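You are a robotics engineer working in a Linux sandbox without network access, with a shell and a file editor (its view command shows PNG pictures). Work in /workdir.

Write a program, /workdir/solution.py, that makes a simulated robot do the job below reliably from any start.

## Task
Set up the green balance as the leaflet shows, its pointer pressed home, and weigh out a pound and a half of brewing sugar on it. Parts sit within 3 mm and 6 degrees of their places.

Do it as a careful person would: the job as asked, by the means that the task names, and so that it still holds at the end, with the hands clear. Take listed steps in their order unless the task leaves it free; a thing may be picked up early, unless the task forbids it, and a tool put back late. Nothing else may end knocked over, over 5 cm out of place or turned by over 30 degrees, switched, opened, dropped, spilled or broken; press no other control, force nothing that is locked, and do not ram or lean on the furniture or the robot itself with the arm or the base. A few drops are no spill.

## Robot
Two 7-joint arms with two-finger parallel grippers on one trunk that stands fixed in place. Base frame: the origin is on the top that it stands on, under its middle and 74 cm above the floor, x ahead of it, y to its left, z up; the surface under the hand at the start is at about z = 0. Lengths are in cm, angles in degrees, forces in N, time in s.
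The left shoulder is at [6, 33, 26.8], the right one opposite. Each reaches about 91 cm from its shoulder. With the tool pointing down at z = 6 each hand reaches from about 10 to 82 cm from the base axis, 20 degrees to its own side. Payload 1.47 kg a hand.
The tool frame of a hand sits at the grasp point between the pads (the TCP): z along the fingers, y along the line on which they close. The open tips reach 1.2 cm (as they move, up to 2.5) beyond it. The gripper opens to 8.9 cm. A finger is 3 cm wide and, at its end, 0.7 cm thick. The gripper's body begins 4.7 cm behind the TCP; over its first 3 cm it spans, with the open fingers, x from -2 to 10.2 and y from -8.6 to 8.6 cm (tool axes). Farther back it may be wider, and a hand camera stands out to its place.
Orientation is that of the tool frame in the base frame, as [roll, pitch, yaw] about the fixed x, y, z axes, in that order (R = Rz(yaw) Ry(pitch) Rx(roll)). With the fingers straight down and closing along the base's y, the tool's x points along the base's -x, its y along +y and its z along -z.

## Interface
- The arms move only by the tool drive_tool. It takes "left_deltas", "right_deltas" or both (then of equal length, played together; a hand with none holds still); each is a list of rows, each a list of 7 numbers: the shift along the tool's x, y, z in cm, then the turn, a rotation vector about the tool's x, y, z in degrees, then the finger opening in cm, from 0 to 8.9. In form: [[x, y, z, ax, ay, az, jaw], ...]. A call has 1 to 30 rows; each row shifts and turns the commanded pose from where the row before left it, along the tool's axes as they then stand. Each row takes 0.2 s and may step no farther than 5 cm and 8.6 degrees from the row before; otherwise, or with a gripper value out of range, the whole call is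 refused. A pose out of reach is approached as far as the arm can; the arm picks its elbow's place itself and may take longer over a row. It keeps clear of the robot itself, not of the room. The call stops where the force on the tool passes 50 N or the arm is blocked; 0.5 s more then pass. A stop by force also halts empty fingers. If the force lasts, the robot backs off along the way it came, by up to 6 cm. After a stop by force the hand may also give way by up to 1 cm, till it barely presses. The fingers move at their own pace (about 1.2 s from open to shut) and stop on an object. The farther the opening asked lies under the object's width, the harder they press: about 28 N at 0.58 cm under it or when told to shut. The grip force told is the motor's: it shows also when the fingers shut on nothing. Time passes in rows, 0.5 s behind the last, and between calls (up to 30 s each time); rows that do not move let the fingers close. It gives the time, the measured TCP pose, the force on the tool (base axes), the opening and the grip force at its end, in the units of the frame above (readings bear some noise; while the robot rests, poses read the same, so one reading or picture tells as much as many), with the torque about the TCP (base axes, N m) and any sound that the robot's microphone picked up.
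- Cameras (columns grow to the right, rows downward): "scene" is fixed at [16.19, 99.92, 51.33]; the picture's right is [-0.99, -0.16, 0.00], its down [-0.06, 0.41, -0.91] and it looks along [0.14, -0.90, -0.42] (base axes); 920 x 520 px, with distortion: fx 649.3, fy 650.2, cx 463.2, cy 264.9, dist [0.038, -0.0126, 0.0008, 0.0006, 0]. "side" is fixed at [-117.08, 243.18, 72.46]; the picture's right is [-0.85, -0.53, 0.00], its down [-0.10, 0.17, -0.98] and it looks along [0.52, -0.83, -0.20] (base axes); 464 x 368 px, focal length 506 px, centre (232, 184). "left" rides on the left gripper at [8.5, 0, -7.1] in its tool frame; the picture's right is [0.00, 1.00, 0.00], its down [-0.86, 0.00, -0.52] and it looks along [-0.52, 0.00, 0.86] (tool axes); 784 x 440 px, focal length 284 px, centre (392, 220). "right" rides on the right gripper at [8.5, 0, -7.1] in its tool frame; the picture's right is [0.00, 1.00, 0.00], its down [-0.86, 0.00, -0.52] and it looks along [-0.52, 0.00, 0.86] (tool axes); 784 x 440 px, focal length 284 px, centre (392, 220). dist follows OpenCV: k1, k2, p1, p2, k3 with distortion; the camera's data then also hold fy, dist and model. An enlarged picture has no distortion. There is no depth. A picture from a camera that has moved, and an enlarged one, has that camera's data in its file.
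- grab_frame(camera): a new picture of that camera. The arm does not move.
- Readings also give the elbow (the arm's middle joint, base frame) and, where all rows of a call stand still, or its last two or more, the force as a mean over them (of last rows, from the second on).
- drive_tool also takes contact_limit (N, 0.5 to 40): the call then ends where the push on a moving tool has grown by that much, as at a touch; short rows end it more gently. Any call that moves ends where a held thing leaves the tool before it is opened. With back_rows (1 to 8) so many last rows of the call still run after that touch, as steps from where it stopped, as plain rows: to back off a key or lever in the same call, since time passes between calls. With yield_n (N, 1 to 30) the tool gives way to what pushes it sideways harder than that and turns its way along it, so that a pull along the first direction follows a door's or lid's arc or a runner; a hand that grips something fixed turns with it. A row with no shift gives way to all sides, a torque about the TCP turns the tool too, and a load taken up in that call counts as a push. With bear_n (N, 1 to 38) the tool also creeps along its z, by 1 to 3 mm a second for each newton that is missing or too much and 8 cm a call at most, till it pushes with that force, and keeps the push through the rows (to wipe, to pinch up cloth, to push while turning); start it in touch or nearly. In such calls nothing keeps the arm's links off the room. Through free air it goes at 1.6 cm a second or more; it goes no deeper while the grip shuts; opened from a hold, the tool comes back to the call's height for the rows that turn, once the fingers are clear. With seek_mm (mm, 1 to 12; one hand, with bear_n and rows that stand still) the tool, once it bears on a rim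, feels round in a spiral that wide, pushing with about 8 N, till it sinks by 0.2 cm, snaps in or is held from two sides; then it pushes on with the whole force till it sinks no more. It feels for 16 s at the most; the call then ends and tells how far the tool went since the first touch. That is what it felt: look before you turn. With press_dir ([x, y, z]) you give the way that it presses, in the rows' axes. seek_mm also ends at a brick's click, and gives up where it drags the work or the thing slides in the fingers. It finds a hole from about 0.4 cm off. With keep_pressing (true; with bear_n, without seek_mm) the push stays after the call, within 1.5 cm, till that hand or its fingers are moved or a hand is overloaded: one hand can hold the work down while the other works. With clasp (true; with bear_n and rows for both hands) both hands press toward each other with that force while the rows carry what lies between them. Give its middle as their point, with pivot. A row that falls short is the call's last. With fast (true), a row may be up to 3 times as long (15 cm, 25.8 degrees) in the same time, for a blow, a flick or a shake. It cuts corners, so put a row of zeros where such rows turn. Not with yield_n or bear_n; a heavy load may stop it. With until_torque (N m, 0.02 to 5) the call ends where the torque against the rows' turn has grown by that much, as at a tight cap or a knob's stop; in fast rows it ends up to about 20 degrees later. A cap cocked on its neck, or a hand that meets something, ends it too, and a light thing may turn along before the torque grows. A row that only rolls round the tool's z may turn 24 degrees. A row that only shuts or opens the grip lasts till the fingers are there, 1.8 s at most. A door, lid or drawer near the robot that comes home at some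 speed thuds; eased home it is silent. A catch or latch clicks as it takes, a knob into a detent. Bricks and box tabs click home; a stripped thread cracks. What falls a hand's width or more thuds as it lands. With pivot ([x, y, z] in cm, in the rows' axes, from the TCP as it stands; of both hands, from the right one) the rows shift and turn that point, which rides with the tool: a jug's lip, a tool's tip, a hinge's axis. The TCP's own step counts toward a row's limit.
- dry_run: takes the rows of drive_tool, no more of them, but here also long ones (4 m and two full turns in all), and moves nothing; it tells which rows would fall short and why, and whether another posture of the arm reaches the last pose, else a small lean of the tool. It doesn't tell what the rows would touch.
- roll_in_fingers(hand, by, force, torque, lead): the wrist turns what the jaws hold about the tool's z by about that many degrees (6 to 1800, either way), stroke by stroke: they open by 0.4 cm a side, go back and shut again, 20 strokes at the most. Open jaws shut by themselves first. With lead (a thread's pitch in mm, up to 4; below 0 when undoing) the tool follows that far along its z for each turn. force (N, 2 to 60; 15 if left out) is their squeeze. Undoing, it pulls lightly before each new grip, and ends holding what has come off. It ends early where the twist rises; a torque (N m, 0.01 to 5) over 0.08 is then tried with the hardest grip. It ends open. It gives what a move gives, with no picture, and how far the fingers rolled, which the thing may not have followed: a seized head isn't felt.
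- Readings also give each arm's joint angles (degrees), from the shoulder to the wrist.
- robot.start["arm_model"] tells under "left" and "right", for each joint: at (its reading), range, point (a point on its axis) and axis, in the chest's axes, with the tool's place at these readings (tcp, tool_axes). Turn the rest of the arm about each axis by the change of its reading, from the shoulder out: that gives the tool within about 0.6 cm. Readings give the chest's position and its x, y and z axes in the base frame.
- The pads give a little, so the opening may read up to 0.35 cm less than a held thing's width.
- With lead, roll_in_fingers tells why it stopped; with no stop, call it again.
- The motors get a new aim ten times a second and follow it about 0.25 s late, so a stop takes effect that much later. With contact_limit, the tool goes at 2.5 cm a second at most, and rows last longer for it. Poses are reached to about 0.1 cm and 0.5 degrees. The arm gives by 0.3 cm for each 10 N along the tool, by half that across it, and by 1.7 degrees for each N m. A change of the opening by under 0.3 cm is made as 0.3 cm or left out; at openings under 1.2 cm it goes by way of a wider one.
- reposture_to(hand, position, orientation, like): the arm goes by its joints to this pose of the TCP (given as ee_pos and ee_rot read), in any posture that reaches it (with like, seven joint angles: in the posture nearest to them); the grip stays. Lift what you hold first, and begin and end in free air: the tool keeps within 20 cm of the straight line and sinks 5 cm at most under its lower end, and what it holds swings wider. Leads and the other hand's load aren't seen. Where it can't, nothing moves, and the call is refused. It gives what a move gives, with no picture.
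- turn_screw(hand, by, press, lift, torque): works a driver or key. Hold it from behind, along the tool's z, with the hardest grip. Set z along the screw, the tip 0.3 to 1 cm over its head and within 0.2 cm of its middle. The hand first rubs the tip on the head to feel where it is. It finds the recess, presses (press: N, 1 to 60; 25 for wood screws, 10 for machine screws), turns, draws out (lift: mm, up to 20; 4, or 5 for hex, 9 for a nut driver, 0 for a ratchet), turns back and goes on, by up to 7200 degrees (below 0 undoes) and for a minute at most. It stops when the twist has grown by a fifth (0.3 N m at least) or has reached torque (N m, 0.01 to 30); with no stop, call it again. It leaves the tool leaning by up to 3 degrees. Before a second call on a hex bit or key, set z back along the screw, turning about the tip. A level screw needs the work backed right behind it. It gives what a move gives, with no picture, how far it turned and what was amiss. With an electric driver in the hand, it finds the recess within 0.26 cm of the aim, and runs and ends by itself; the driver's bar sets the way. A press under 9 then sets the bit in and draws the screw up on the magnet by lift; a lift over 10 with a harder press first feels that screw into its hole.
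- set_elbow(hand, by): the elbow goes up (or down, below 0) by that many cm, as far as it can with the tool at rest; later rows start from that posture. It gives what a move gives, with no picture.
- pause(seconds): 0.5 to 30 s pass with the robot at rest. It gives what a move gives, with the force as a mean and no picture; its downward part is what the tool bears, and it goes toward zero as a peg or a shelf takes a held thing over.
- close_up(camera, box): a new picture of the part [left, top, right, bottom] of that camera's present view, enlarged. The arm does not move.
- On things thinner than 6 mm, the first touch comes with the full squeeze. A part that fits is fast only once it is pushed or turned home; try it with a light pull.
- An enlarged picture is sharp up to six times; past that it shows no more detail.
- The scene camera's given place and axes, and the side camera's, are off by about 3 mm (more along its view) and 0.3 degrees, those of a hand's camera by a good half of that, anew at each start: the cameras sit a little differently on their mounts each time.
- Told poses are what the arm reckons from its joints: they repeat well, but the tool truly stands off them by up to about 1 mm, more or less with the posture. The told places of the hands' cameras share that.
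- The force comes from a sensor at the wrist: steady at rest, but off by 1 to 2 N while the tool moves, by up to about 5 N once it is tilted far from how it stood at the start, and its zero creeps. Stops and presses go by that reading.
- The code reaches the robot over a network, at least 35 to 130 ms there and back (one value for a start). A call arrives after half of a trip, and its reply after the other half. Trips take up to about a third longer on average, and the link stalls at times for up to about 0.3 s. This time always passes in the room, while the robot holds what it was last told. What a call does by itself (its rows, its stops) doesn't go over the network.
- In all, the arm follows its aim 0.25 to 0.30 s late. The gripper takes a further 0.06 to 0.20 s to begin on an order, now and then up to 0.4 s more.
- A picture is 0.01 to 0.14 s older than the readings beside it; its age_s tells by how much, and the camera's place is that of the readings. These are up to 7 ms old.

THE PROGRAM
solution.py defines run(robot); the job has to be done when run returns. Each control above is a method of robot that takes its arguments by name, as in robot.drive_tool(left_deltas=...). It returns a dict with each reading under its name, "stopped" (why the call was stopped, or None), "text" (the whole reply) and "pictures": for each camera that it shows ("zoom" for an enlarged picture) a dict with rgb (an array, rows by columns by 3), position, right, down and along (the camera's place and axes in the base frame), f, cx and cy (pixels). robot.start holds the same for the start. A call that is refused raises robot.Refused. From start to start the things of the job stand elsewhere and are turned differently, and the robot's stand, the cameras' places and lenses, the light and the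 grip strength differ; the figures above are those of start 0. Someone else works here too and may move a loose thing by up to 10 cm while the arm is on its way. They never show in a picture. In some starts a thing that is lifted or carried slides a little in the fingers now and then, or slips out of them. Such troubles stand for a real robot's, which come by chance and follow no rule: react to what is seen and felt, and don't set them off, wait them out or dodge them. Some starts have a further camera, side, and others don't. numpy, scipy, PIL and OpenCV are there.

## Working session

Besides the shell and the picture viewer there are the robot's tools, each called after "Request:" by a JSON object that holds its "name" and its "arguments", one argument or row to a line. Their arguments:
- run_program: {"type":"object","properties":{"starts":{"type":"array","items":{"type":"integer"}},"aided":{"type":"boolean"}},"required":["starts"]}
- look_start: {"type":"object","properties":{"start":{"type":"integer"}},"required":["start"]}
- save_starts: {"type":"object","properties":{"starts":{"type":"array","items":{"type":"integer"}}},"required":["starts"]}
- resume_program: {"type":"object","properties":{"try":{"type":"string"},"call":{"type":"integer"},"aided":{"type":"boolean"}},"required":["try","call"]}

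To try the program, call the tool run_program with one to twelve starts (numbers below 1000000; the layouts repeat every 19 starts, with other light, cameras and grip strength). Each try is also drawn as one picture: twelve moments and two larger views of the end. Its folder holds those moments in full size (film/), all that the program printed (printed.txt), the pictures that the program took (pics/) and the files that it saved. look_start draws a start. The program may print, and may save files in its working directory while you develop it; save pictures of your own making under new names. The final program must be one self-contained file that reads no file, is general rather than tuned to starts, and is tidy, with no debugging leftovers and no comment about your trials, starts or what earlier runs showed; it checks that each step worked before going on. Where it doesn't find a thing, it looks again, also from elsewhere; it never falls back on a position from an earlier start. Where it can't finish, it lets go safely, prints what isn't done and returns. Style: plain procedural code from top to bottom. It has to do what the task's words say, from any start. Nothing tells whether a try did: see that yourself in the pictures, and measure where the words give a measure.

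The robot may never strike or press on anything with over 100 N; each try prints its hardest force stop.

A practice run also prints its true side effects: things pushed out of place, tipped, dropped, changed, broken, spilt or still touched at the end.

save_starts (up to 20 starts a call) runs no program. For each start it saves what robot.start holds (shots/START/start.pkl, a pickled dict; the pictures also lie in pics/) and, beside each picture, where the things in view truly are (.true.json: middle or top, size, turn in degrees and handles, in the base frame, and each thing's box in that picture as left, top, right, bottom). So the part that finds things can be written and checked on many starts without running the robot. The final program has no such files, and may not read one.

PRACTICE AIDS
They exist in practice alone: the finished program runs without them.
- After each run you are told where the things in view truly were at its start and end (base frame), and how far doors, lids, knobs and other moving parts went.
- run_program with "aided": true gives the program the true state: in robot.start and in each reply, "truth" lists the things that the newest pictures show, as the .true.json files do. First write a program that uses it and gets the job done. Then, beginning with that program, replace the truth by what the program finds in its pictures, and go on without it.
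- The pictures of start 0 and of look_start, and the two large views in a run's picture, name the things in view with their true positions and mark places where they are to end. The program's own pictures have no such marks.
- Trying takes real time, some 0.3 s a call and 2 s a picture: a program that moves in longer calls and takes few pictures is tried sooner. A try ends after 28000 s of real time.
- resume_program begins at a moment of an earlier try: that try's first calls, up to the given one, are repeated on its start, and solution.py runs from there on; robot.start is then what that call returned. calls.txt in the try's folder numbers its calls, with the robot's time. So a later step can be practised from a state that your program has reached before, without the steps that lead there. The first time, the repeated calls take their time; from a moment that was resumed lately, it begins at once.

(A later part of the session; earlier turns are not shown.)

```bash
cd /workdir; ls; ls src dev; wc -l src/*.py; cat src/h_steps.py
```

```text
dev
pics
runs
shots
solution.py
src
src_bak1
src_bak2
src_bak3
start0
dev:
build.py
cal.pkl
col.py
col2.py
dbg.py
dims.py
e1.py
e2.py
e3.py
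e4.py
e5.py
e6.py
e7.py
e_tmp.py
ed.py
flare.py
h1.txt
h_016_start88.pkl
h_016_start89.pkl
h_h014_start72.pkl
h_h016_start78.pkl
h_h016_start81.pkl
h_h016_start84.pkl
h_h016_start89.pkl
h_s012_start39.pkl
h_s012_start50.pkl
h_s012_start55.pkl
h_s013_start53.pkl
h_s016_start88.pkl
h_s016_start89.pkl
harvest.py
hh.py
hs.py
j.py
lib0.py
lib1.py
mkhard.py
mont.py
ov
ov.py
p1.txt
p2.txt
pics.py
r1.py
rec.py
replay.py
sol.py
start.pkl
stats.py
t1.py
t_cal.py
t_cal2.py
t_cream.py
t_dark.py
t_dims.py
t_drop.py
t_fb.py
t_fk.py
t_hard.py
t_hold.py
t_hs.py
t_hv.py
t_ik.py
t_ik2.py
t_maps.py
t_ov.py
t_plan.py
t_plate.py
t_ptr.py
t_rp.py
t_search.py
t_seat.py
t_show.py
t_trav.py
t_wall.py
tri.py
u.py
v.py
x_elbow.py

src:
a_geom.py
b_things.py
c_vision.py
d_search.py
e_motion.py
f_look.py
g_plan.py
h_steps.py
  149 src/a_geom.py
  206 src/b_things.py
  153 src/c_vision.py
  206 src/d_search.py
  244 src/e_motion.py
  192 src/f_look.py
  283 src/g_plan.py
  342 src/h_steps.py
 1775 total
# ---------------------------------------------------------------------------------------------
# Handling a part
# ---------------------------------------------------------------------------------------------

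def holding(state, plan):
    return (abs(state.reading[plan.hand + "_width"] - plan.width - 0.15) < 0.42
            and state.reading[plan.hand + "_gripper_force"] > 5)


def let_go(state, hand):
    width = max(state.opening[hand] + SQUEEZE, state.reading[hand + "_width"])
    set_jaws(state, hand, width + RELEASE)
    rise(state, hand, 6)


def reach_in(state, plan):
    """Takes the hand along its way in. A touch just short of the pick will do, and becomes the
    pick; gives whether the hand is there."""
    hand = plan.hand
    touched = (move(state, hand, shifted(plan.pick, plan.way_in))
               or move(state, hand, plan.pick, 0.4, 5))
    if apart(tool(state, hand), plan.pick)[0] > 0.5:
        return False
    if touched:
        plan.pick = shifted(tool(state, hand), 0.15 * unit(plan.way_in))
        move(state, hand, plan.pick, touch=15)
    return True


def pick_up(state, part, plan):
    """Takes the part as planned and lifts it clear; gives whether it is in the hand."""
    hand = plan.hand
    stand_aside(state, OTHER[hand])
    if travel(state, hand, shifted(plan.pick, plan.way_in + 2 * Z), plan.opening):
        return False
    view = picture(state, hand, part.last_seen, part.kind.size.max() + 6)
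    pose, support = fit(part.kind.shape, part.pose, [view], bodies(state, part),
                        (0.15, 0.15, 0, 0, 0, 3))
    if support < 0.2 or length(carried(pose, part.kind.middle) - part.last_seen) > 0.6:
        return False
    plan.pick = pose @ inverse(plan.hold)
    if reach_in(state, plan):
        plan.hold = inverse(plan.pick) @ pose
        set_jaws(state, hand, plan.width - SQUEEZE)
        for shift in (0.5 * Z, plan.way_up):
            if not holding(state, plan) or move(state, hand, shifted(plan.pick, shift), 0.4, 15):
                break
        else:
            part.pose = None
            tip_beam(state, tilt_with(state))
            return True
        set_jaws(state, hand, plan.opening)
    move(state, hand, shifted(plan.pick, plan.way_in), touch=15)
    return False


def measure_hold(state, part, plan):
    """Sees with both cameras how the part sits in the fingers, where it may have slid down, and
    keeps that in the plan; gives whether the part still sits about as it was taken."""
    shape, hand_pose = part.kind.shape, tool(state, plan.hand)
    axes, expected, blockers = hand_pose[:3, :3], hand_pose @ plan.hold, bodies(state)
    target = carried(expected, part.kind.middle) - 2 * Z
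    views = [picture(state, hand, target, part.kind.size.max() + 8) for hand in SIDES]
    for view in views:
        register(state, view, blockers[1:] + [placed(shape, expected)])
    fits = [best_fit(shape, shifted(expected, -slide * axes @ (axes[2] * [1, 0, 1])), views,
                     blockers, (0.3, 0.05, 0.3, 1, 6, 1), axes) for slide in (0, 0.6, 1.2, 1.8)]
    pose, support = max(fits, key=lambda result: result[1] + 0.03 * (result is fits[0]))
    shown = sum(visible(view, carried(pose, shape.points), blockers).mean() for view in views)
    if support < FOUND * min(shown, 1):
        return False
    plan.hold = inverse(hand_pose) @ pose
    return True


def nearest_goal(part, plan, hand_pose):
    """The plan's goal, for a round part turned about its axis as the part is now."""
    if part.kind.turns is not ROUND:
        return plan.goal
    angle = bearing((inverse(plan.goal) @ hand_pose @ plan.hold)[:, 0])
    return plan.goal @ frame(axes=turn(angle * Z))


def lower(state, plan, place):
    """Lowers the hand to the place, slowly where the part enters its seat, and gives way where
    it rubs; gives how far above the place it got."""
    hand, depth = plan.hand, plan.depth
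    for height, step in ((depth + 1.5, 0.5), (depth + 0.3, 0.25)):
        if move(state, hand, shifted(place, height * Z), step, 4):
            return height
    for _ in range(4):
        path = [tool(state, hand)]
        for height, step in ((max(depth - 0.6, 0), 0.1), (0.3, 0.3), (-0.05, 0.1)):
            if path[-1][2, 3] > place[2, 3] + height:
                path += line(at_height(place, path[-1][2, 3]), shifted(place, height * Z), step)
        stopped = drive(state, hand, path[1:], contact_limit=4)
        short = tool(state, hand)[2, 3] - place[2, 3]
        if not stopped or not holding(state, plan) or short < 0.3 or short > depth - 0.4:
            break
        place = shifted(place, 0.06 * unit(np.array(state.reading[hand + "_force"]) * [1, 1, 0]))
    return short


def put_down(state, part, plan):
    """Carries the held part to the plan's goal, feels round for the way in if it has to, and
    leaves the part there once it is in; gives whether it did."""
    hand = plan.hand
    hover = shifted(plan.goal @ inverse(plan.hold), plan.approach + (plan.depth + 2) * Z)
    stopped = travel(state, hand, hover, load=loaded_hand(part, plan))
    for offset in np.vstack([0 * X, ring(0.12, 0, 6), 0 * X, ring(0.24, 0, 8)]):
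        part.last_seen = carried(tool(state, hand) @ plan.hold, part.kind.middle)
        if not holding(state, plan):
            part.last_seen[2] = 4
            break
        if stopped or not (offset.any() or measure_hold(state, part, plan)):
            break
        place = shifted(nearest_goal(part, plan, tool(state, hand)), offset) @ inverse(plan.hold)
        short = lower(state, plan, place)
        if short < plan.slack * plan.depth and holding(state, plan):
            note(part, tool(state, hand) @ plan.hold)
            let_go(state, hand)
            return True
        rise(state, hand, plan.depth + 2 - short)
    return False


def put_back(state, part, plan):
    """Lowers the held part till it touches, where it was lifted from or, if that was on the
    balance, on a free spot."""
    back = shifted(plan.pick, plan.way_up * [1, 1, 0])
    foot = (back @ plan.hold)[:3, 3]
    for spot in free_spots(state, part)[:1] if foot[2] > PIVOT[2] else ():
        back = shifted(back, spot - foot)
    travel(state, plan.hand, shifted(back, 7 * Z), load=loaded_hand(part, plan))
    move(state, plan.hand, back, 0.3, 3)
    part.last_seen = carried(tool(state, plan.hand) @ plan.hold, part.kind.middle)


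def shift_part(state, part, plan):
    """Carries out a planned move; gives whether the part got to the goal. If it didn't, the hand
    puts back what it still holds, and that grasp is noted as a poor one."""
    if pick_up(state, part, plan):
        if put_down(state, part, plan):
            return True
        if holding(state, plan):
            put_back(state, part, plan)
        let_go(state, plan.hand)
    state.poor_picks.append(plan.pick)
    return False


def nudge(state, plan):
    """Carries out a planned push."""
    hand = plan.hand
    stand_aside(state, OTHER[hand])
    if not travel(state, hand, shifted(plan.pick, plan.way_in + 2 * Z), 0.4):
        if reach_in(state, plan):
            move(state, hand, plan.goal @ plan.pick, 0.4, 8)
            move(state, hand, plan.pick, touch=15)
        move(state, hand, shifted(plan.pick, plan.way_in), touch=15)


def press_home(state, part):
    """Presses on the shoulder of the pointer's hub, harder each time; gives whether it was heard
    to snap home, or else bore the hardest press."""
    hand = nearer_hand(state, part.last_seen)
    shoulder = carried(seat_pose(state, part), (2 + tip(0.8)) * Z)
    over = min((frame(shoulder + 0.6 * Z, state.balance[:3, :3] @ turn(yaw * Z) @ DOWN)
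                for yaw in (0, 180)), key=lambda pose: strain(hand, pose))
    home = False
    if not (travel(state, hand, shifted(over, 6 * Z), 2.5) or move(state, hand, over, 0.4, 4)):
        set_jaws(state, hand, 0.8)
        for force in (12, 20, 28, 38, 38):
            play(state, hand, [frame()] * 11, bear_n=force)
            home = "snap" in str(state.reading.get("heard"))
            if home:
                break
        else:
            home = (state.reading[hand + "_force"][2] > 35
                    and abs(tool(state, hand)[2, 3] - shoulder[2] + 0.3) < 0.4)
        rise(state, hand, 0.6)
        set_jaws(state, hand, 2.5)
    rise(state, hand, 6)
    return home


# ---------------------------------------------------------------------------------------------
# Checking the balance
# ---------------------------------------------------------------------------------------------

def seat_error(state, part):
    """Measures the part in its seat; gives how far it is off, as a share of what is allowed."""
    seat = seat_pose(state, part)
    middle = carried(seat, part.kind.middle)
    views = views_around(state, middle, 22)
    for view in views:
        register(state, view, bodies(state)[1:])
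    pose, support = best_fit(part.kind.shape, seat, views, bodies(state, part),
                             (0.3, 0.3, 0.2, 3, 3, 6))
    note(part, pose if support > 0.25 else None)
    if part.pose is None:
        return np.inf
    shift = part.last_seen - middle
    angle = length(swing(pose[:3, 2], Z)) if part.kind.turns is ROUND else apart(pose, seat)[1]
    return max(length(shift[:2]), shift[2] / 2, angle / 20) / part.seat.play


def check_seat(state, part):
    """Sees whether the part, which was left at its seat, sits in it; a push fit is pressed home."""
    part.seated, part.pose = True, seat_pose(state, part)
    tip_beam(state, tilt_with(state))
    part.seated = (seat_error(state, part) < 1 + 0.1 * part.tries
                   and (not part.seat.push_fit or press_home(state, part)))


def review(state):
    """After a mishap, sees how the beam stands and whether the pan and its load are in place."""
    views = views_around(state, carried(state.balance, 9 * Z), 24)
    loose = [thing for thing in state.things if not thing.seated]
    supports = {}
    for tilt in (-1, -0.5, 0, 0.5, 1):
        tip_beam(state, tilt)
        supports[tilt] = fit(joined(bodies(state, *loose)), frame(), views, [],
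                             (0.05, 0.05, 0.02, 0, 0, 0), 0.12)[1]
    tip_beam(state, max(supports, key=supports.get))
    for part in state.things[::-1]:
        if part.seated and part.seat.place[1] < 0:
            part.seated = seat_error(state, part) < 1.5


# ---------------------------------------------------------------------------------------------
# The job
# ---------------------------------------------------------------------------------------------

TRIES = 14


def take_handiest(state, part):
    """Of like parts, lets this one stand for one astray on the balance, or the most upright."""
    alike = [other for other in state.things
             if other.kind is part.kind and not other.seated and other.pose is not None]
    other = max(alike, default=part,
                key=lambda other: (other.last_seen[2] > 9, round(other.pose[2, 2], 1)))
    part.pose, other.pose = other.pose, part.pose
    part.last_seen, other.last_seen = other.last_seen, part.last_seen


def at_seat(state, part):
    return (part.last_seen is not None
            and length((part.last_seen - seat_pose(state, part)[:3, 3])[:2]) < 3 * part.seat.play)


def seat_part(state, part, plan):
    """Carries out a planned move to the part's seat, and follows the beam down as it tips."""
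    lifted = (plan.goal - seat_pose(state, part))[2, 3] > 0.1
    before, after = tilt_with(state), tilt_with(state, part)
    plan.goal = shifted(plan.goal, seat_rise(part, (before if lifted else after) - state.tilt))
    plan.depth = part.seat.mouth + seat_rise(part, before)[2] - plan.goal[2, 3]
    plan.slack, plan.approach = part.seat.slack, state.balance[:3, :3] @ part.seat.approach
    if shift_part(state, part, plan) or (part.pose is None and at_seat(state, part)):
        check_seat(state, part)


def work_on(state, part):
    """Takes the part to its seat if that is easy, or else to where it will be. A part that can't
    be taken at all is pushed into the open, or a neighbour is moved out of its way."""
    check_neighbours(state, part)
    plan = plan_move(state, part, part.pose, seat_goals(state, part), HARD)
    relay = None if plan and plan.cost < EASY else plan_relay(state, part)
    if relay and (not plan or relay.cost < plan.cost - 3):
        shift_part(state, part, relay)
    elif plan:
        seat_part(state, part, plan)
    else:
        push = plan_nudge(state, part)
        other, clearing = (None, None) if push and part.tries % 3 else plan_clearing(state, part)
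        if clearing:
            shift_part(state, other, clearing)
        elif push:
            nudge(state, push)


def assemble(state):
    """Seats the parts in the leaflet's order; gives what went wrong, or None."""
    while parts := [part for part in state.things if part.seat and not part.seated]:
        part = parts[0]
        part.tries += 1
        if part.tries > TRIES:
            return f"the {part.name} could not be set home"
        for other in parts:
            if other.pose is None and other.last_seen is not None:
                locate(state, other)
        take_handiest(state, part)
        if not locate(state, part):
            return f"the {part.name} was not found"
        work_on(state, part)
        if not part.seated and (part.pose is None or at_seat(state, part)):
            review(state)
    return None


def do_job(state):
    """Looks over the bench, works through the leaflet and reads the pointer; gives what went
    wrong, or None."""
    if not find_balance(state):
        return "the balance was not found"
    views = calibrate(state, "right") + calibrate(state, "left")
    find_walls(state, views)
    find_missing(state, views)
    if any(thing.pose is None for thing in state.things):
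        find_missing(state, views + overview(state, "left", True) + overview(state, "right", True))
    trouble = assemble(state)
    pointer = next(part for part in state.things if part.seat.push_fit)
    if not trouble and (seat_error(state, pointer) > 1
                        or abs((inverse(state.balance) @ pointer.pose)[1, 2]) > 0.04):
        return "the pointer does not stand at zero"
    return trouble


def set_down_anywhere(state, hand):
    """Lowers what the hand still holds until it touches, and lets go of it."""
    if state.reading[hand + "_gripper_force"] > 5:
        move(state, hand, at_height(tool(state, hand), 0), touch=4)
        let_go(state, hand)


def run(robot):
    state = SimpleNamespace(robot=robot, reading=robot.start, things=kit(), balance=None, room=None,
                            tilt=0, poor_picks=[], random=np.random.default_rng(0), white={},
                            opening={hand: OPEN for hand in SIDES},
                            mount={hand: frame() for hand in SIDES},
                            skew={hand: np.zeros(3) for hand in SIDES})
    try:
        trouble = do_job(state)
    except robot.Refused as refusal:
        trouble = f"a call was refused ({refusal})"
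    for hand in SIDES if state.room else ():
        set_down_anywhere(state, hand)
        stand_aside(state, hand)
    left = ", ".join(part.name for part in state.things if part.seat and not part.seated)
    print(f"Not done: {trouble}. Still to be put in place: {left or 'nothing'}." if trouble
          else "The balance is set up and the sugar weighed out.")
```

```bash
cd /workdir; cat src/a_geom.py src/b_things.py
```

```text
"""Sets up the green kitchen balance and weighs out a pound and a half of brewing sugar.

Lengths are in cm, angles in degrees and forces in N; a pose is a 4 x 4 matrix. Every thing is a
set of convex solids, which serves both to fit it to pictures and to keep the hands off it.
"""
import heapq
import itertools
from functools import lru_cache
from types import SimpleNamespace

import cv2
import numpy as np
from scipy import ndimage, optimize
from scipy.spatial import ConvexHull
from scipy.spatial.transform import Rotation

X, Y, Z = np.eye(3)
inverse = np.linalg.inv
length = np.linalg.norm


# ---------------------------------------------------------------------------------------------
# Poses and shapes
# ---------------------------------------------------------------------------------------------

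def unit(vectors):
    return vectors / np.maximum(length(vectors, axis=-1, keepdims=True), 1e-9)


def wrap(angle):
    return (angle + 180) % 360 - 180


def bearing(vector):
    return np.degrees(np.arctan2(vector[..., 1], vector[..., 0]))


def turn(vector):
    return Rotation.from_rotvec(vector, degrees=True).as_matrix()


def turn_of(matrix):
    return Rotation.from_matrix(matrix).as_rotvec(degrees=True)


def swing(start, end):
    """The shortest turn, as a rotation vector, from one direction to another."""
    axis = np.cross(start, end)
    return unit(axis + 1e-8 * X) * np.degrees(np.arctan2(length(axis), start @ end))


def frame(place=(0, 0, 0), axes=np.eye(3)):
    pose = np.eye(4)
    pose[:3, :3], pose[:3, 3] = axes, place
    return pose


def carried(pose, points):
    return np.asarray(points, float) @ pose[:3, :3].T + pose[:3, 3]


def shifted(pose, shift):
    return frame(shift) @ pose


def turned(pose, vector, pivot):
    axes = turn(vector)
    return frame(pivot - axes @ pivot, axes) @ pose


def apart(first, second):
    """The distance and the angle between two poses."""
    step = inverse(first) @ second
    return length(step[:3, 3]), length(turn_of(step[:3, :3]))


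def corners(xs, ys, zs):
    return np.array(list(itertools.product(xs, ys, zs)), float)


def ring(radius, z, count=32):
    angles = np.arange(count) * 2 * np.pi / count
    radius /= np.cos(np.pi / count)
    return np.c_[radius * np.cos(angles), radius * np.sin(angles), np.full(count, z)]


def solid(colour, *point_sets, spacing=0.4):
    """The convex hull of the points: its planes, and points along its edges with their faces."""
    hull = ConvexHull(np.vstack(point_sets))
    normals = hull.equations[:, :3]
    points, tangents, faces = [], [], []
    for face, (triangle, neighbours) in enumerate(zip(hull.simplices, hull.neighbors)):
        for index, other in enumerate(neighbours):
            if face < other and normals[face] @ normals[other] < 0.9999:
                start, end = hull.points[np.delete(triangle, index)]
                count = int(np.ceil(length(end - start) / spacing))
                points += [start + (end - start) * (k + 0.5) / count for k in range(count)]
                tangents += [(end - start) / count] * count
                faces += [normals[[face, other]]] * count
    planes = np.unique(hull.equations.round(6) + 0.0, axis=0)
    return SimpleNamespace(points=np.array(points), tangents=np.array(tangents),
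                           faces=np.array(faces), colours=np.full(len(points), colour),
                           planes=planes, counts=np.array([len(planes)]))


def box(colour, xs, ys, zs, spacing=0.4):
    return solid(colour, corners(xs, ys, zs), spacing=spacing)


def vessel(shape, floor):
    """An open vessel keeps all its edges, but only its floor is solid."""
    shape.planes[shape.planes[:, 2].argmax(), 3] = -floor
    return shape


def joined(shapes):
    return SimpleNamespace(**{key: np.concatenate([getattr(shape, key) for shape in shapes])
                              for key in vars(shapes[0])})


def placed(shape, pose):
    axes = pose[:3, :3].T
    return SimpleNamespace(points=carried(pose, shape.points), tangents=shape.tangents @ axes,
                           faces=shape.faces @ axes, colours=shape.colours,
                           planes=shape.planes @ inverse(pose), counts=shape.counts)


def per_solid(operation, values, shape):
    ends = np.cumsum(shape.counts).tolist()
    return np.array([operation.reduce(values[start:end]) for start, end in zip([0] + ends, ends)])


def distances(points, shape):
    """How far each point lies outside the shape; below zero inside it."""
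    heights = shape.planes[:, :3] @ points.T + shape.planes[:, 3:]
    return per_solid(np.maximum, heights, shape).min(axis=0)


def hidden(eye, points, shape):
    """Which points the shape hides from the eye."""
    near = (shape.planes[:, :3] @ eye + shape.planes[:, 3])[:, None]
    far = shape.planes[:, :3] @ points.T + shape.planes[:, 3:]
    crossing = np.abs(near) / (np.abs(near - far) + 1e-9)
    enters = np.where(near > 0, np.where(far < 0, crossing, np.inf), 0)
    leaves = np.where((near <= 0) & (far > 0), crossing, 1)
    enters, leaves = per_solid(np.maximum, enters, shape), per_solid(np.minimum, leaves, shape)
    return ((enters > 0.03) & (leaves > enters + 0.002)).any(axis=0)


# ---------------------------------------------------------------------------------------------
# The hand
# ---------------------------------------------------------------------------------------------

SIDES = {"left": 1, "right": -1}
OTHER = {"left": "right", "right": "left"}
SHOULDERS = {hand: np.array([6.0, 33.0 * side, 26.8]) for hand, side in SIDES.items()}
DOWN = np.diag([-1.0, 1.0, -1.0])
OPEN = 8.9
CAMERA = frame([8.5, 0, -7.1], turn(-31.17 * Y) @ turn(90 * Z))
FOCAL, PICTURE = 283.6, np.array([784, 440])


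def tip(opening):
    """How far the finger tips reach beyond the TCP."""
    return np.sqrt(5.5 ** 2 - (opening / 2 - 0.9) ** 2) - 2.98


@lru_cache(maxsize=None)
def hand_shape(opening):
    end, inner = tip(opening), opening / 2
    joint_y = np.interp(opening, [0, 3, 6, OPEN], [5.2, 6.6, 7.8, 8.7])
    joint_z = np.interp(opening, [0, 3, 6, OPEN], [-3.7, -4.5, -5.5, -6.8])
    solids = [solid("", corners([-2.5, 2.5], [-5.2, 5.2], [-4.6]),
                    corners([-3.8, 3.8], [-5.2, 5.2], [-15]), spacing=1.5),
              box("", [-5.4, -3], [-2.5, 2.5], [-12, -8.5], 1.5),
              solid("", carried(CAMERA, corners([-1.4, 1.4], [-1.4, 1.4], [-2.9, -0.1])),
                    corners([3.7], [-1, 1], [-13.5, -11]), spacing=1.5),
              solid("", ring(4.5, -15, 8), ring(4.5, -30, 8), spacing=2)]
    for side in (-1, 1):
        pad = [side * inner, side * (inner + 0.7)]
        solids += [solid("", corners([-1.5, 1.5], pad, [end - 4.1, end - 0.15]),
                         corners([-1.35, 1.35], pad, [end])),
                   box("", [-0.75, 0.75], [side * inner, side * (inner + 1.3)],
                       [end - 4.5, end - 1], 0.8),
                   solid("", corners([-1.3, 1.3], [side * (inner + 0.3), side * (inner + 1.6)],
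                                     [end - 3.8]),
                         corners([-0.7, 0.7], [side * joint_y], [joint_z + 0.4, joint_z - 1]),
                         corners([-1.3, 1.3], [side * 1.5], [-6]), spacing=0.8)]
    return joined(solids)


# ---------------------------------------------------------------------------------------------
# The kit. The balance's frame lies on the table under its pivot, with x towards the leaflet and
# y towards the spike; a part's frame lies in the middle of its foot.
# ---------------------------------------------------------------------------------------------

BOARD_TOP = 0.9
ROUND = range(0, 360, 15)
BEAM_ARM, BEAM_SWING, PIVOT = 10.0, 4.0, 6.7 * Z
BOARD = box("", [-11, 21], [-40, 40], [-1, BOARD_TOP], 1)
LEAFLET = solid("", corners([22.2, 42], [-22.3, 22.3], [0, 0.4]),
                corners([40.3, 42], [-22.3, 22.3], [26.5]), spacing=1)
FRAME = joined([
    box("green", [-5, 5], [-13.5, 13.5], [BOARD_TOP, 2.7]),
    box("green", [2.25, 3.35], [-3.4, 3.4], [7.95, 9.6]),
    *(solid("green", corners(xs, [-3.2, 3.2], [2.7]), corners(xs, [-1.05, 1.05], [7.6]))
      for xs in ([1.3, 1.95], [-1.3, -1.95])),
    box("", [14.4, 15.6], [4.05, 10.95], [BOARD_TOP, 2.1]),
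    box("", [14.7, 15.3], [-0.3, 0.3], [BOARD_TOP, 2.1])])
BEAM = joined([box("dark", [-1.1, 1.1], [-10.5, 10.5], [6.1, 7.3]),
               solid("", ring(0.3, 7.3, 8), ring(0.3, 8.6, 8))])
SPIKE = joined([solid("dark", ring(2.39, 8.55), ring(2.39, 8.9)),
                solid("", ring(0.5, 8.9, 8), ring(0.5, 14.7, 8))])
CRADLE = joined([box("dark", [-10.2, 10.2], [-1.2, 1.2], [8.55, 8.9]),
                 box("dark", [-1.2, 1.2], [-4.2, 4.2], [8.55, 8.9]),
                 *(box("dark", [9.8 * side, 10.2 * side], [-1.2, 1.2], [8.9, 10.2])
                   for side in (-1, 1)),
                 *(box("dark", [-1.2, 1.2], [3.85 * side, 4.2 * side], [8.9, 10.2])
                   for side in (-1, 1))])


def balance_shape(tilt):
    """The balance with its beam level (0), or its spike's side down (1) or up (-1)."""
    arm = turn(-tilt * BEAM_SWING * X) @ (BEAM_ARM * Y)
    return joined([FRAME, placed(BEAM, turned(frame(), -tilt * BEAM_SWING * X, PIVOT)),
                   placed(SPIKE, frame(arm)), placed(CRADLE, frame(-arm))])


def grip(point, closing, width, bites, cost=0.0):
    """Where a part may be taken. The jaws close along `closing`; a bite tells how far their tips
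    go past the point, and how far off the pads' middle it lies. Earlier bites are better."""
    return SimpleNamespace(point=np.array(point, float), closing=closing, width=width,
                           bites=bites, cost=cost)


def patch(points, normal, colour, share):
    """A stretch of a part's surface, and the share of it that has the colour."""
    return SimpleNamespace(points=points + 0.05 * normal, normal=normal, colour=colour, share=share)


def kind(shape, grips, turns=ROUND, rests=(Z, X), flips=(), patches=()):
    """A sort of part: the turns about its axis that change nothing, which of its directions may
    point up at rest, and the flips that only its patches tell apart."""
    low, high = shape.points.min(axis=0), shape.points.max(axis=0)
    return SimpleNamespace(shape=shape, colour=shape.colours[0], middle=(low + high) / 2,
                           size=high - low, grips=grips, turns=turns, rests=rests, flips=flips,
                           patches=patches)


def spokes(step, span=180):
    return [turn(angle * Z) @ Y for angle in range(0, span, step)]


def disc(radii, z):
    return np.vstack([ring(radius, z, 48) for radius in radii])


def weight_kind(radius, height):
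    bites = ((0.5, 0), (0.15, 0), (0.2, 0.6))
    return kind(solid("dark", ring(radius, 0), ring(radius, height)),
                [grip(height / 2 * Z, spoke, 2 * radius, bites) for spoke in spokes(15)],
                flips=[180 * Y])


def pack_kind(colour, height):
    patches = [patch(disc([1.6, 1.9], height), Z, colour, 0.0),
               patch(disc([1.6, 1.9], 0), -Z, colour, 1.0)]
    for side in spokes(90, 360):
        row = 2.55 * side + np.outer(np.linspace(-2.2, 2.2, 20), np.cross(Z, side))
        patches += [patch(row + 0.67 * height * Z, side, colour, 0.0),
                    patch(row + 0.33 * height * Z, side, colour, 0.8)]
    grips = [grip(z * Z, spoke, 5.3, ((1.5, 0), (0.3, 0)), cost) for spoke in spokes(90)
             for z, cost in ((height - 2.2, 0), (height / 2 + 1, 0.1), (2.5, 1))]
    return kind(box(colour, [-2.55, 2.55], [-2.55, 2.55], [0, height]), grips, (0, 90, 180, 270),
                (Z, X, Y), [180 * Y], patches)


def plate_kind():
    quarters = [angle * X for angle in (0, 90, 180, 270)]
    patches = []
    for side in (-1, 1):
        scale = corners([0.2 * side], np.linspace(-2, 2, 60), np.linspace(3.2, 5.4, 16))
        for quarter, share in zip(quarters, (0.14, 0.07, 0.0, 0.07)):
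            patches.append(patch(carried(turned(frame(), quarter, 2.9 * Z), scale), side * X,
                                 "print", share))
    grips = [grip((0, 0, 4.0), X, 0.4, ((1.2, 0), (0.2, 0))),
             grip((0, 0, 4.0), Y, 6.0, ((0.6, 0), (0.12, 0), (0, 1.0)), 1),
             *(grip(point, X, 0.4, ((0.8, 0), (0, 0)), 0.5)
               for point in ((0, 1.5, 3.8), (0, -1.5, 3.8), (0, 0, 1.6)))]
    return kind(box("cream", [-0.2, 0.2], [-3, 3], [0, 5.8]), grips, (0, 180), (X,), quarters[1:],
                patches)


def pointer_kind():
    hub = solid("red", ring(0.72, 0, 16), ring(0.72, 1.62, 16), ring(0.27, 2.12, 16), spacing=0.2)
    needle = solid("red", ring(0.27, 2.12, 16), ring(0.08, 5.6, 16), spacing=0.2)
    bites = ((0.5, 0), (0.2, 0), (0.4, 0.9), (0.2, 0.6), (0.2, 0.9), (0, 0), (0, 0.3), (0, 0.6),
             (0, 0.8))
    grips = [grip(z * Z, turn(roll * Z) @ Y, width, bites, cost + abs(roll) / 30)
             for roll in (0, 10, -10, 20, -20, 45, -45, 90)
             for z, width, cost in ((0.85, 1.4, 0), (3.0, 0.45, 1), (3.9, 0.45, 1.5))]
    grips.append(grip(2.8 * Z, Z, 5.6, ((0.55, 0), (0.5, 0.8)), 3))
    return kind(joined([hub, needle]), grips, rests=(X,))


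def dish_kind():
    bites = ((0.5, 0), (0.1, 0), (0.1, 0.6))
    return kind(vessel(solid("brass", ring(4.2, 0), ring(4.55, 0.65), ring(4.58, 1.7)), 0.4),
                [grip(4.31 * spoke + 1.1 * Z, spoke, 0.55, bites) for spoke in spokes(15, 360)],
                rests=(Z,), flips=[180 * Y])


def pan_kind():
    rounded = [ring(radius, z, 12) + corner for radius, z in ((0.2, 0), (0.6, 1), (0.6, 3))
               for corner in corners([-9, 9], [-3, 3], [0])]
    bites = ((0.7, 0), (0.2, 0))
    grips = [grip((x, 0, 2), Y, 7.4, bites, abs(x) / 3) for x in (-3.5, 0, 3.5)]
    grips += [grip((x, y, 2), Y, 0.4, bites, 2) for x in (-3.5, 0, 3.5) for y in (-3.5, 3.5)]
    return kind(vessel(solid("brass", *rounded), 0.4), grips, (0, 180), (Z,), [180 * Y])


def seat_of(place, mouth, slack, pounds=0.0, play=0.25, lifts=(0,), approach=0 * X, push_fit=False):
    """A part's place on the level balance. The part comes in from `approach` beside it and goes
    straight down from the height `mouth`. It is let go one of the `lifts` above the place, or
    where it sticks with under the share `slack` of its way to go; it may end `play` off."""
    return SimpleNamespace(place=np.array(place), mouth=mouth, slack=slack, pounds=pounds,
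                           play=play, lifts=lifts, approach=np.array(approach), push_fit=push_fit)


def thing_of(name, sort, seat=None):
    return SimpleNamespace(name=name, kind=sort, seat=seat, pose=None, last_seen=None,
                           seated=False, tries=0)


def kit():
    """The parts in the leaflet's order, then the things that are to stay where they are."""
    pack = pack_kind("orange", 11.8)
    return [
        thing_of("scale plate", plate_kind(), seat_of((2.8, 0, 8.4), 9.6, 0.5)),
        thing_of("pointer", pointer_kind(),
                 seat_of((0, 0, 7.35), 8.6, 0.5, lifts=(0.2, 0.6, 0.8), push_fit=True)),
        thing_of("weight dish", dish_kind(),
                 seat_of((0, BEAM_ARM, 8.9), 14.7, 0.6, 0.4, 0.3, lifts=(0, 0.35, 0.7))),
        thing_of("pan", pan_kind(), seat_of((0, -BEAM_ARM, 8.9), 10.2, 0.2, 0.4)),
        thing_of("one-pound weight", weight_kind(2.9, 2.5),
                 seat_of((0, BEAM_ARM, 9.3), 14.7, 0.3, 1.0, 0.4)),
        thing_of("half-pound weight", weight_kind(2.3, 2.0),
                 seat_of((0, BEAM_ARM, 11.8), 14.7, 0.4, 0.5, 0.4)),
        *(thing_of(f"{count} pack of brewing sugar", pack,
                   seat_of((x, -BEAM_ARM, 9.3), 11.9, 0.4, 0.5, 0.8, approach=(-1, -7.5, 0)))
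          for count, x in (("first", 6), ("second", 0), ("third", -6))),
        thing_of("quarter-pound weight", weight_kind(1.8, 1.7)),
        thing_of("pack of granulated sugar", pack_kind("blue", 9.6))]
```

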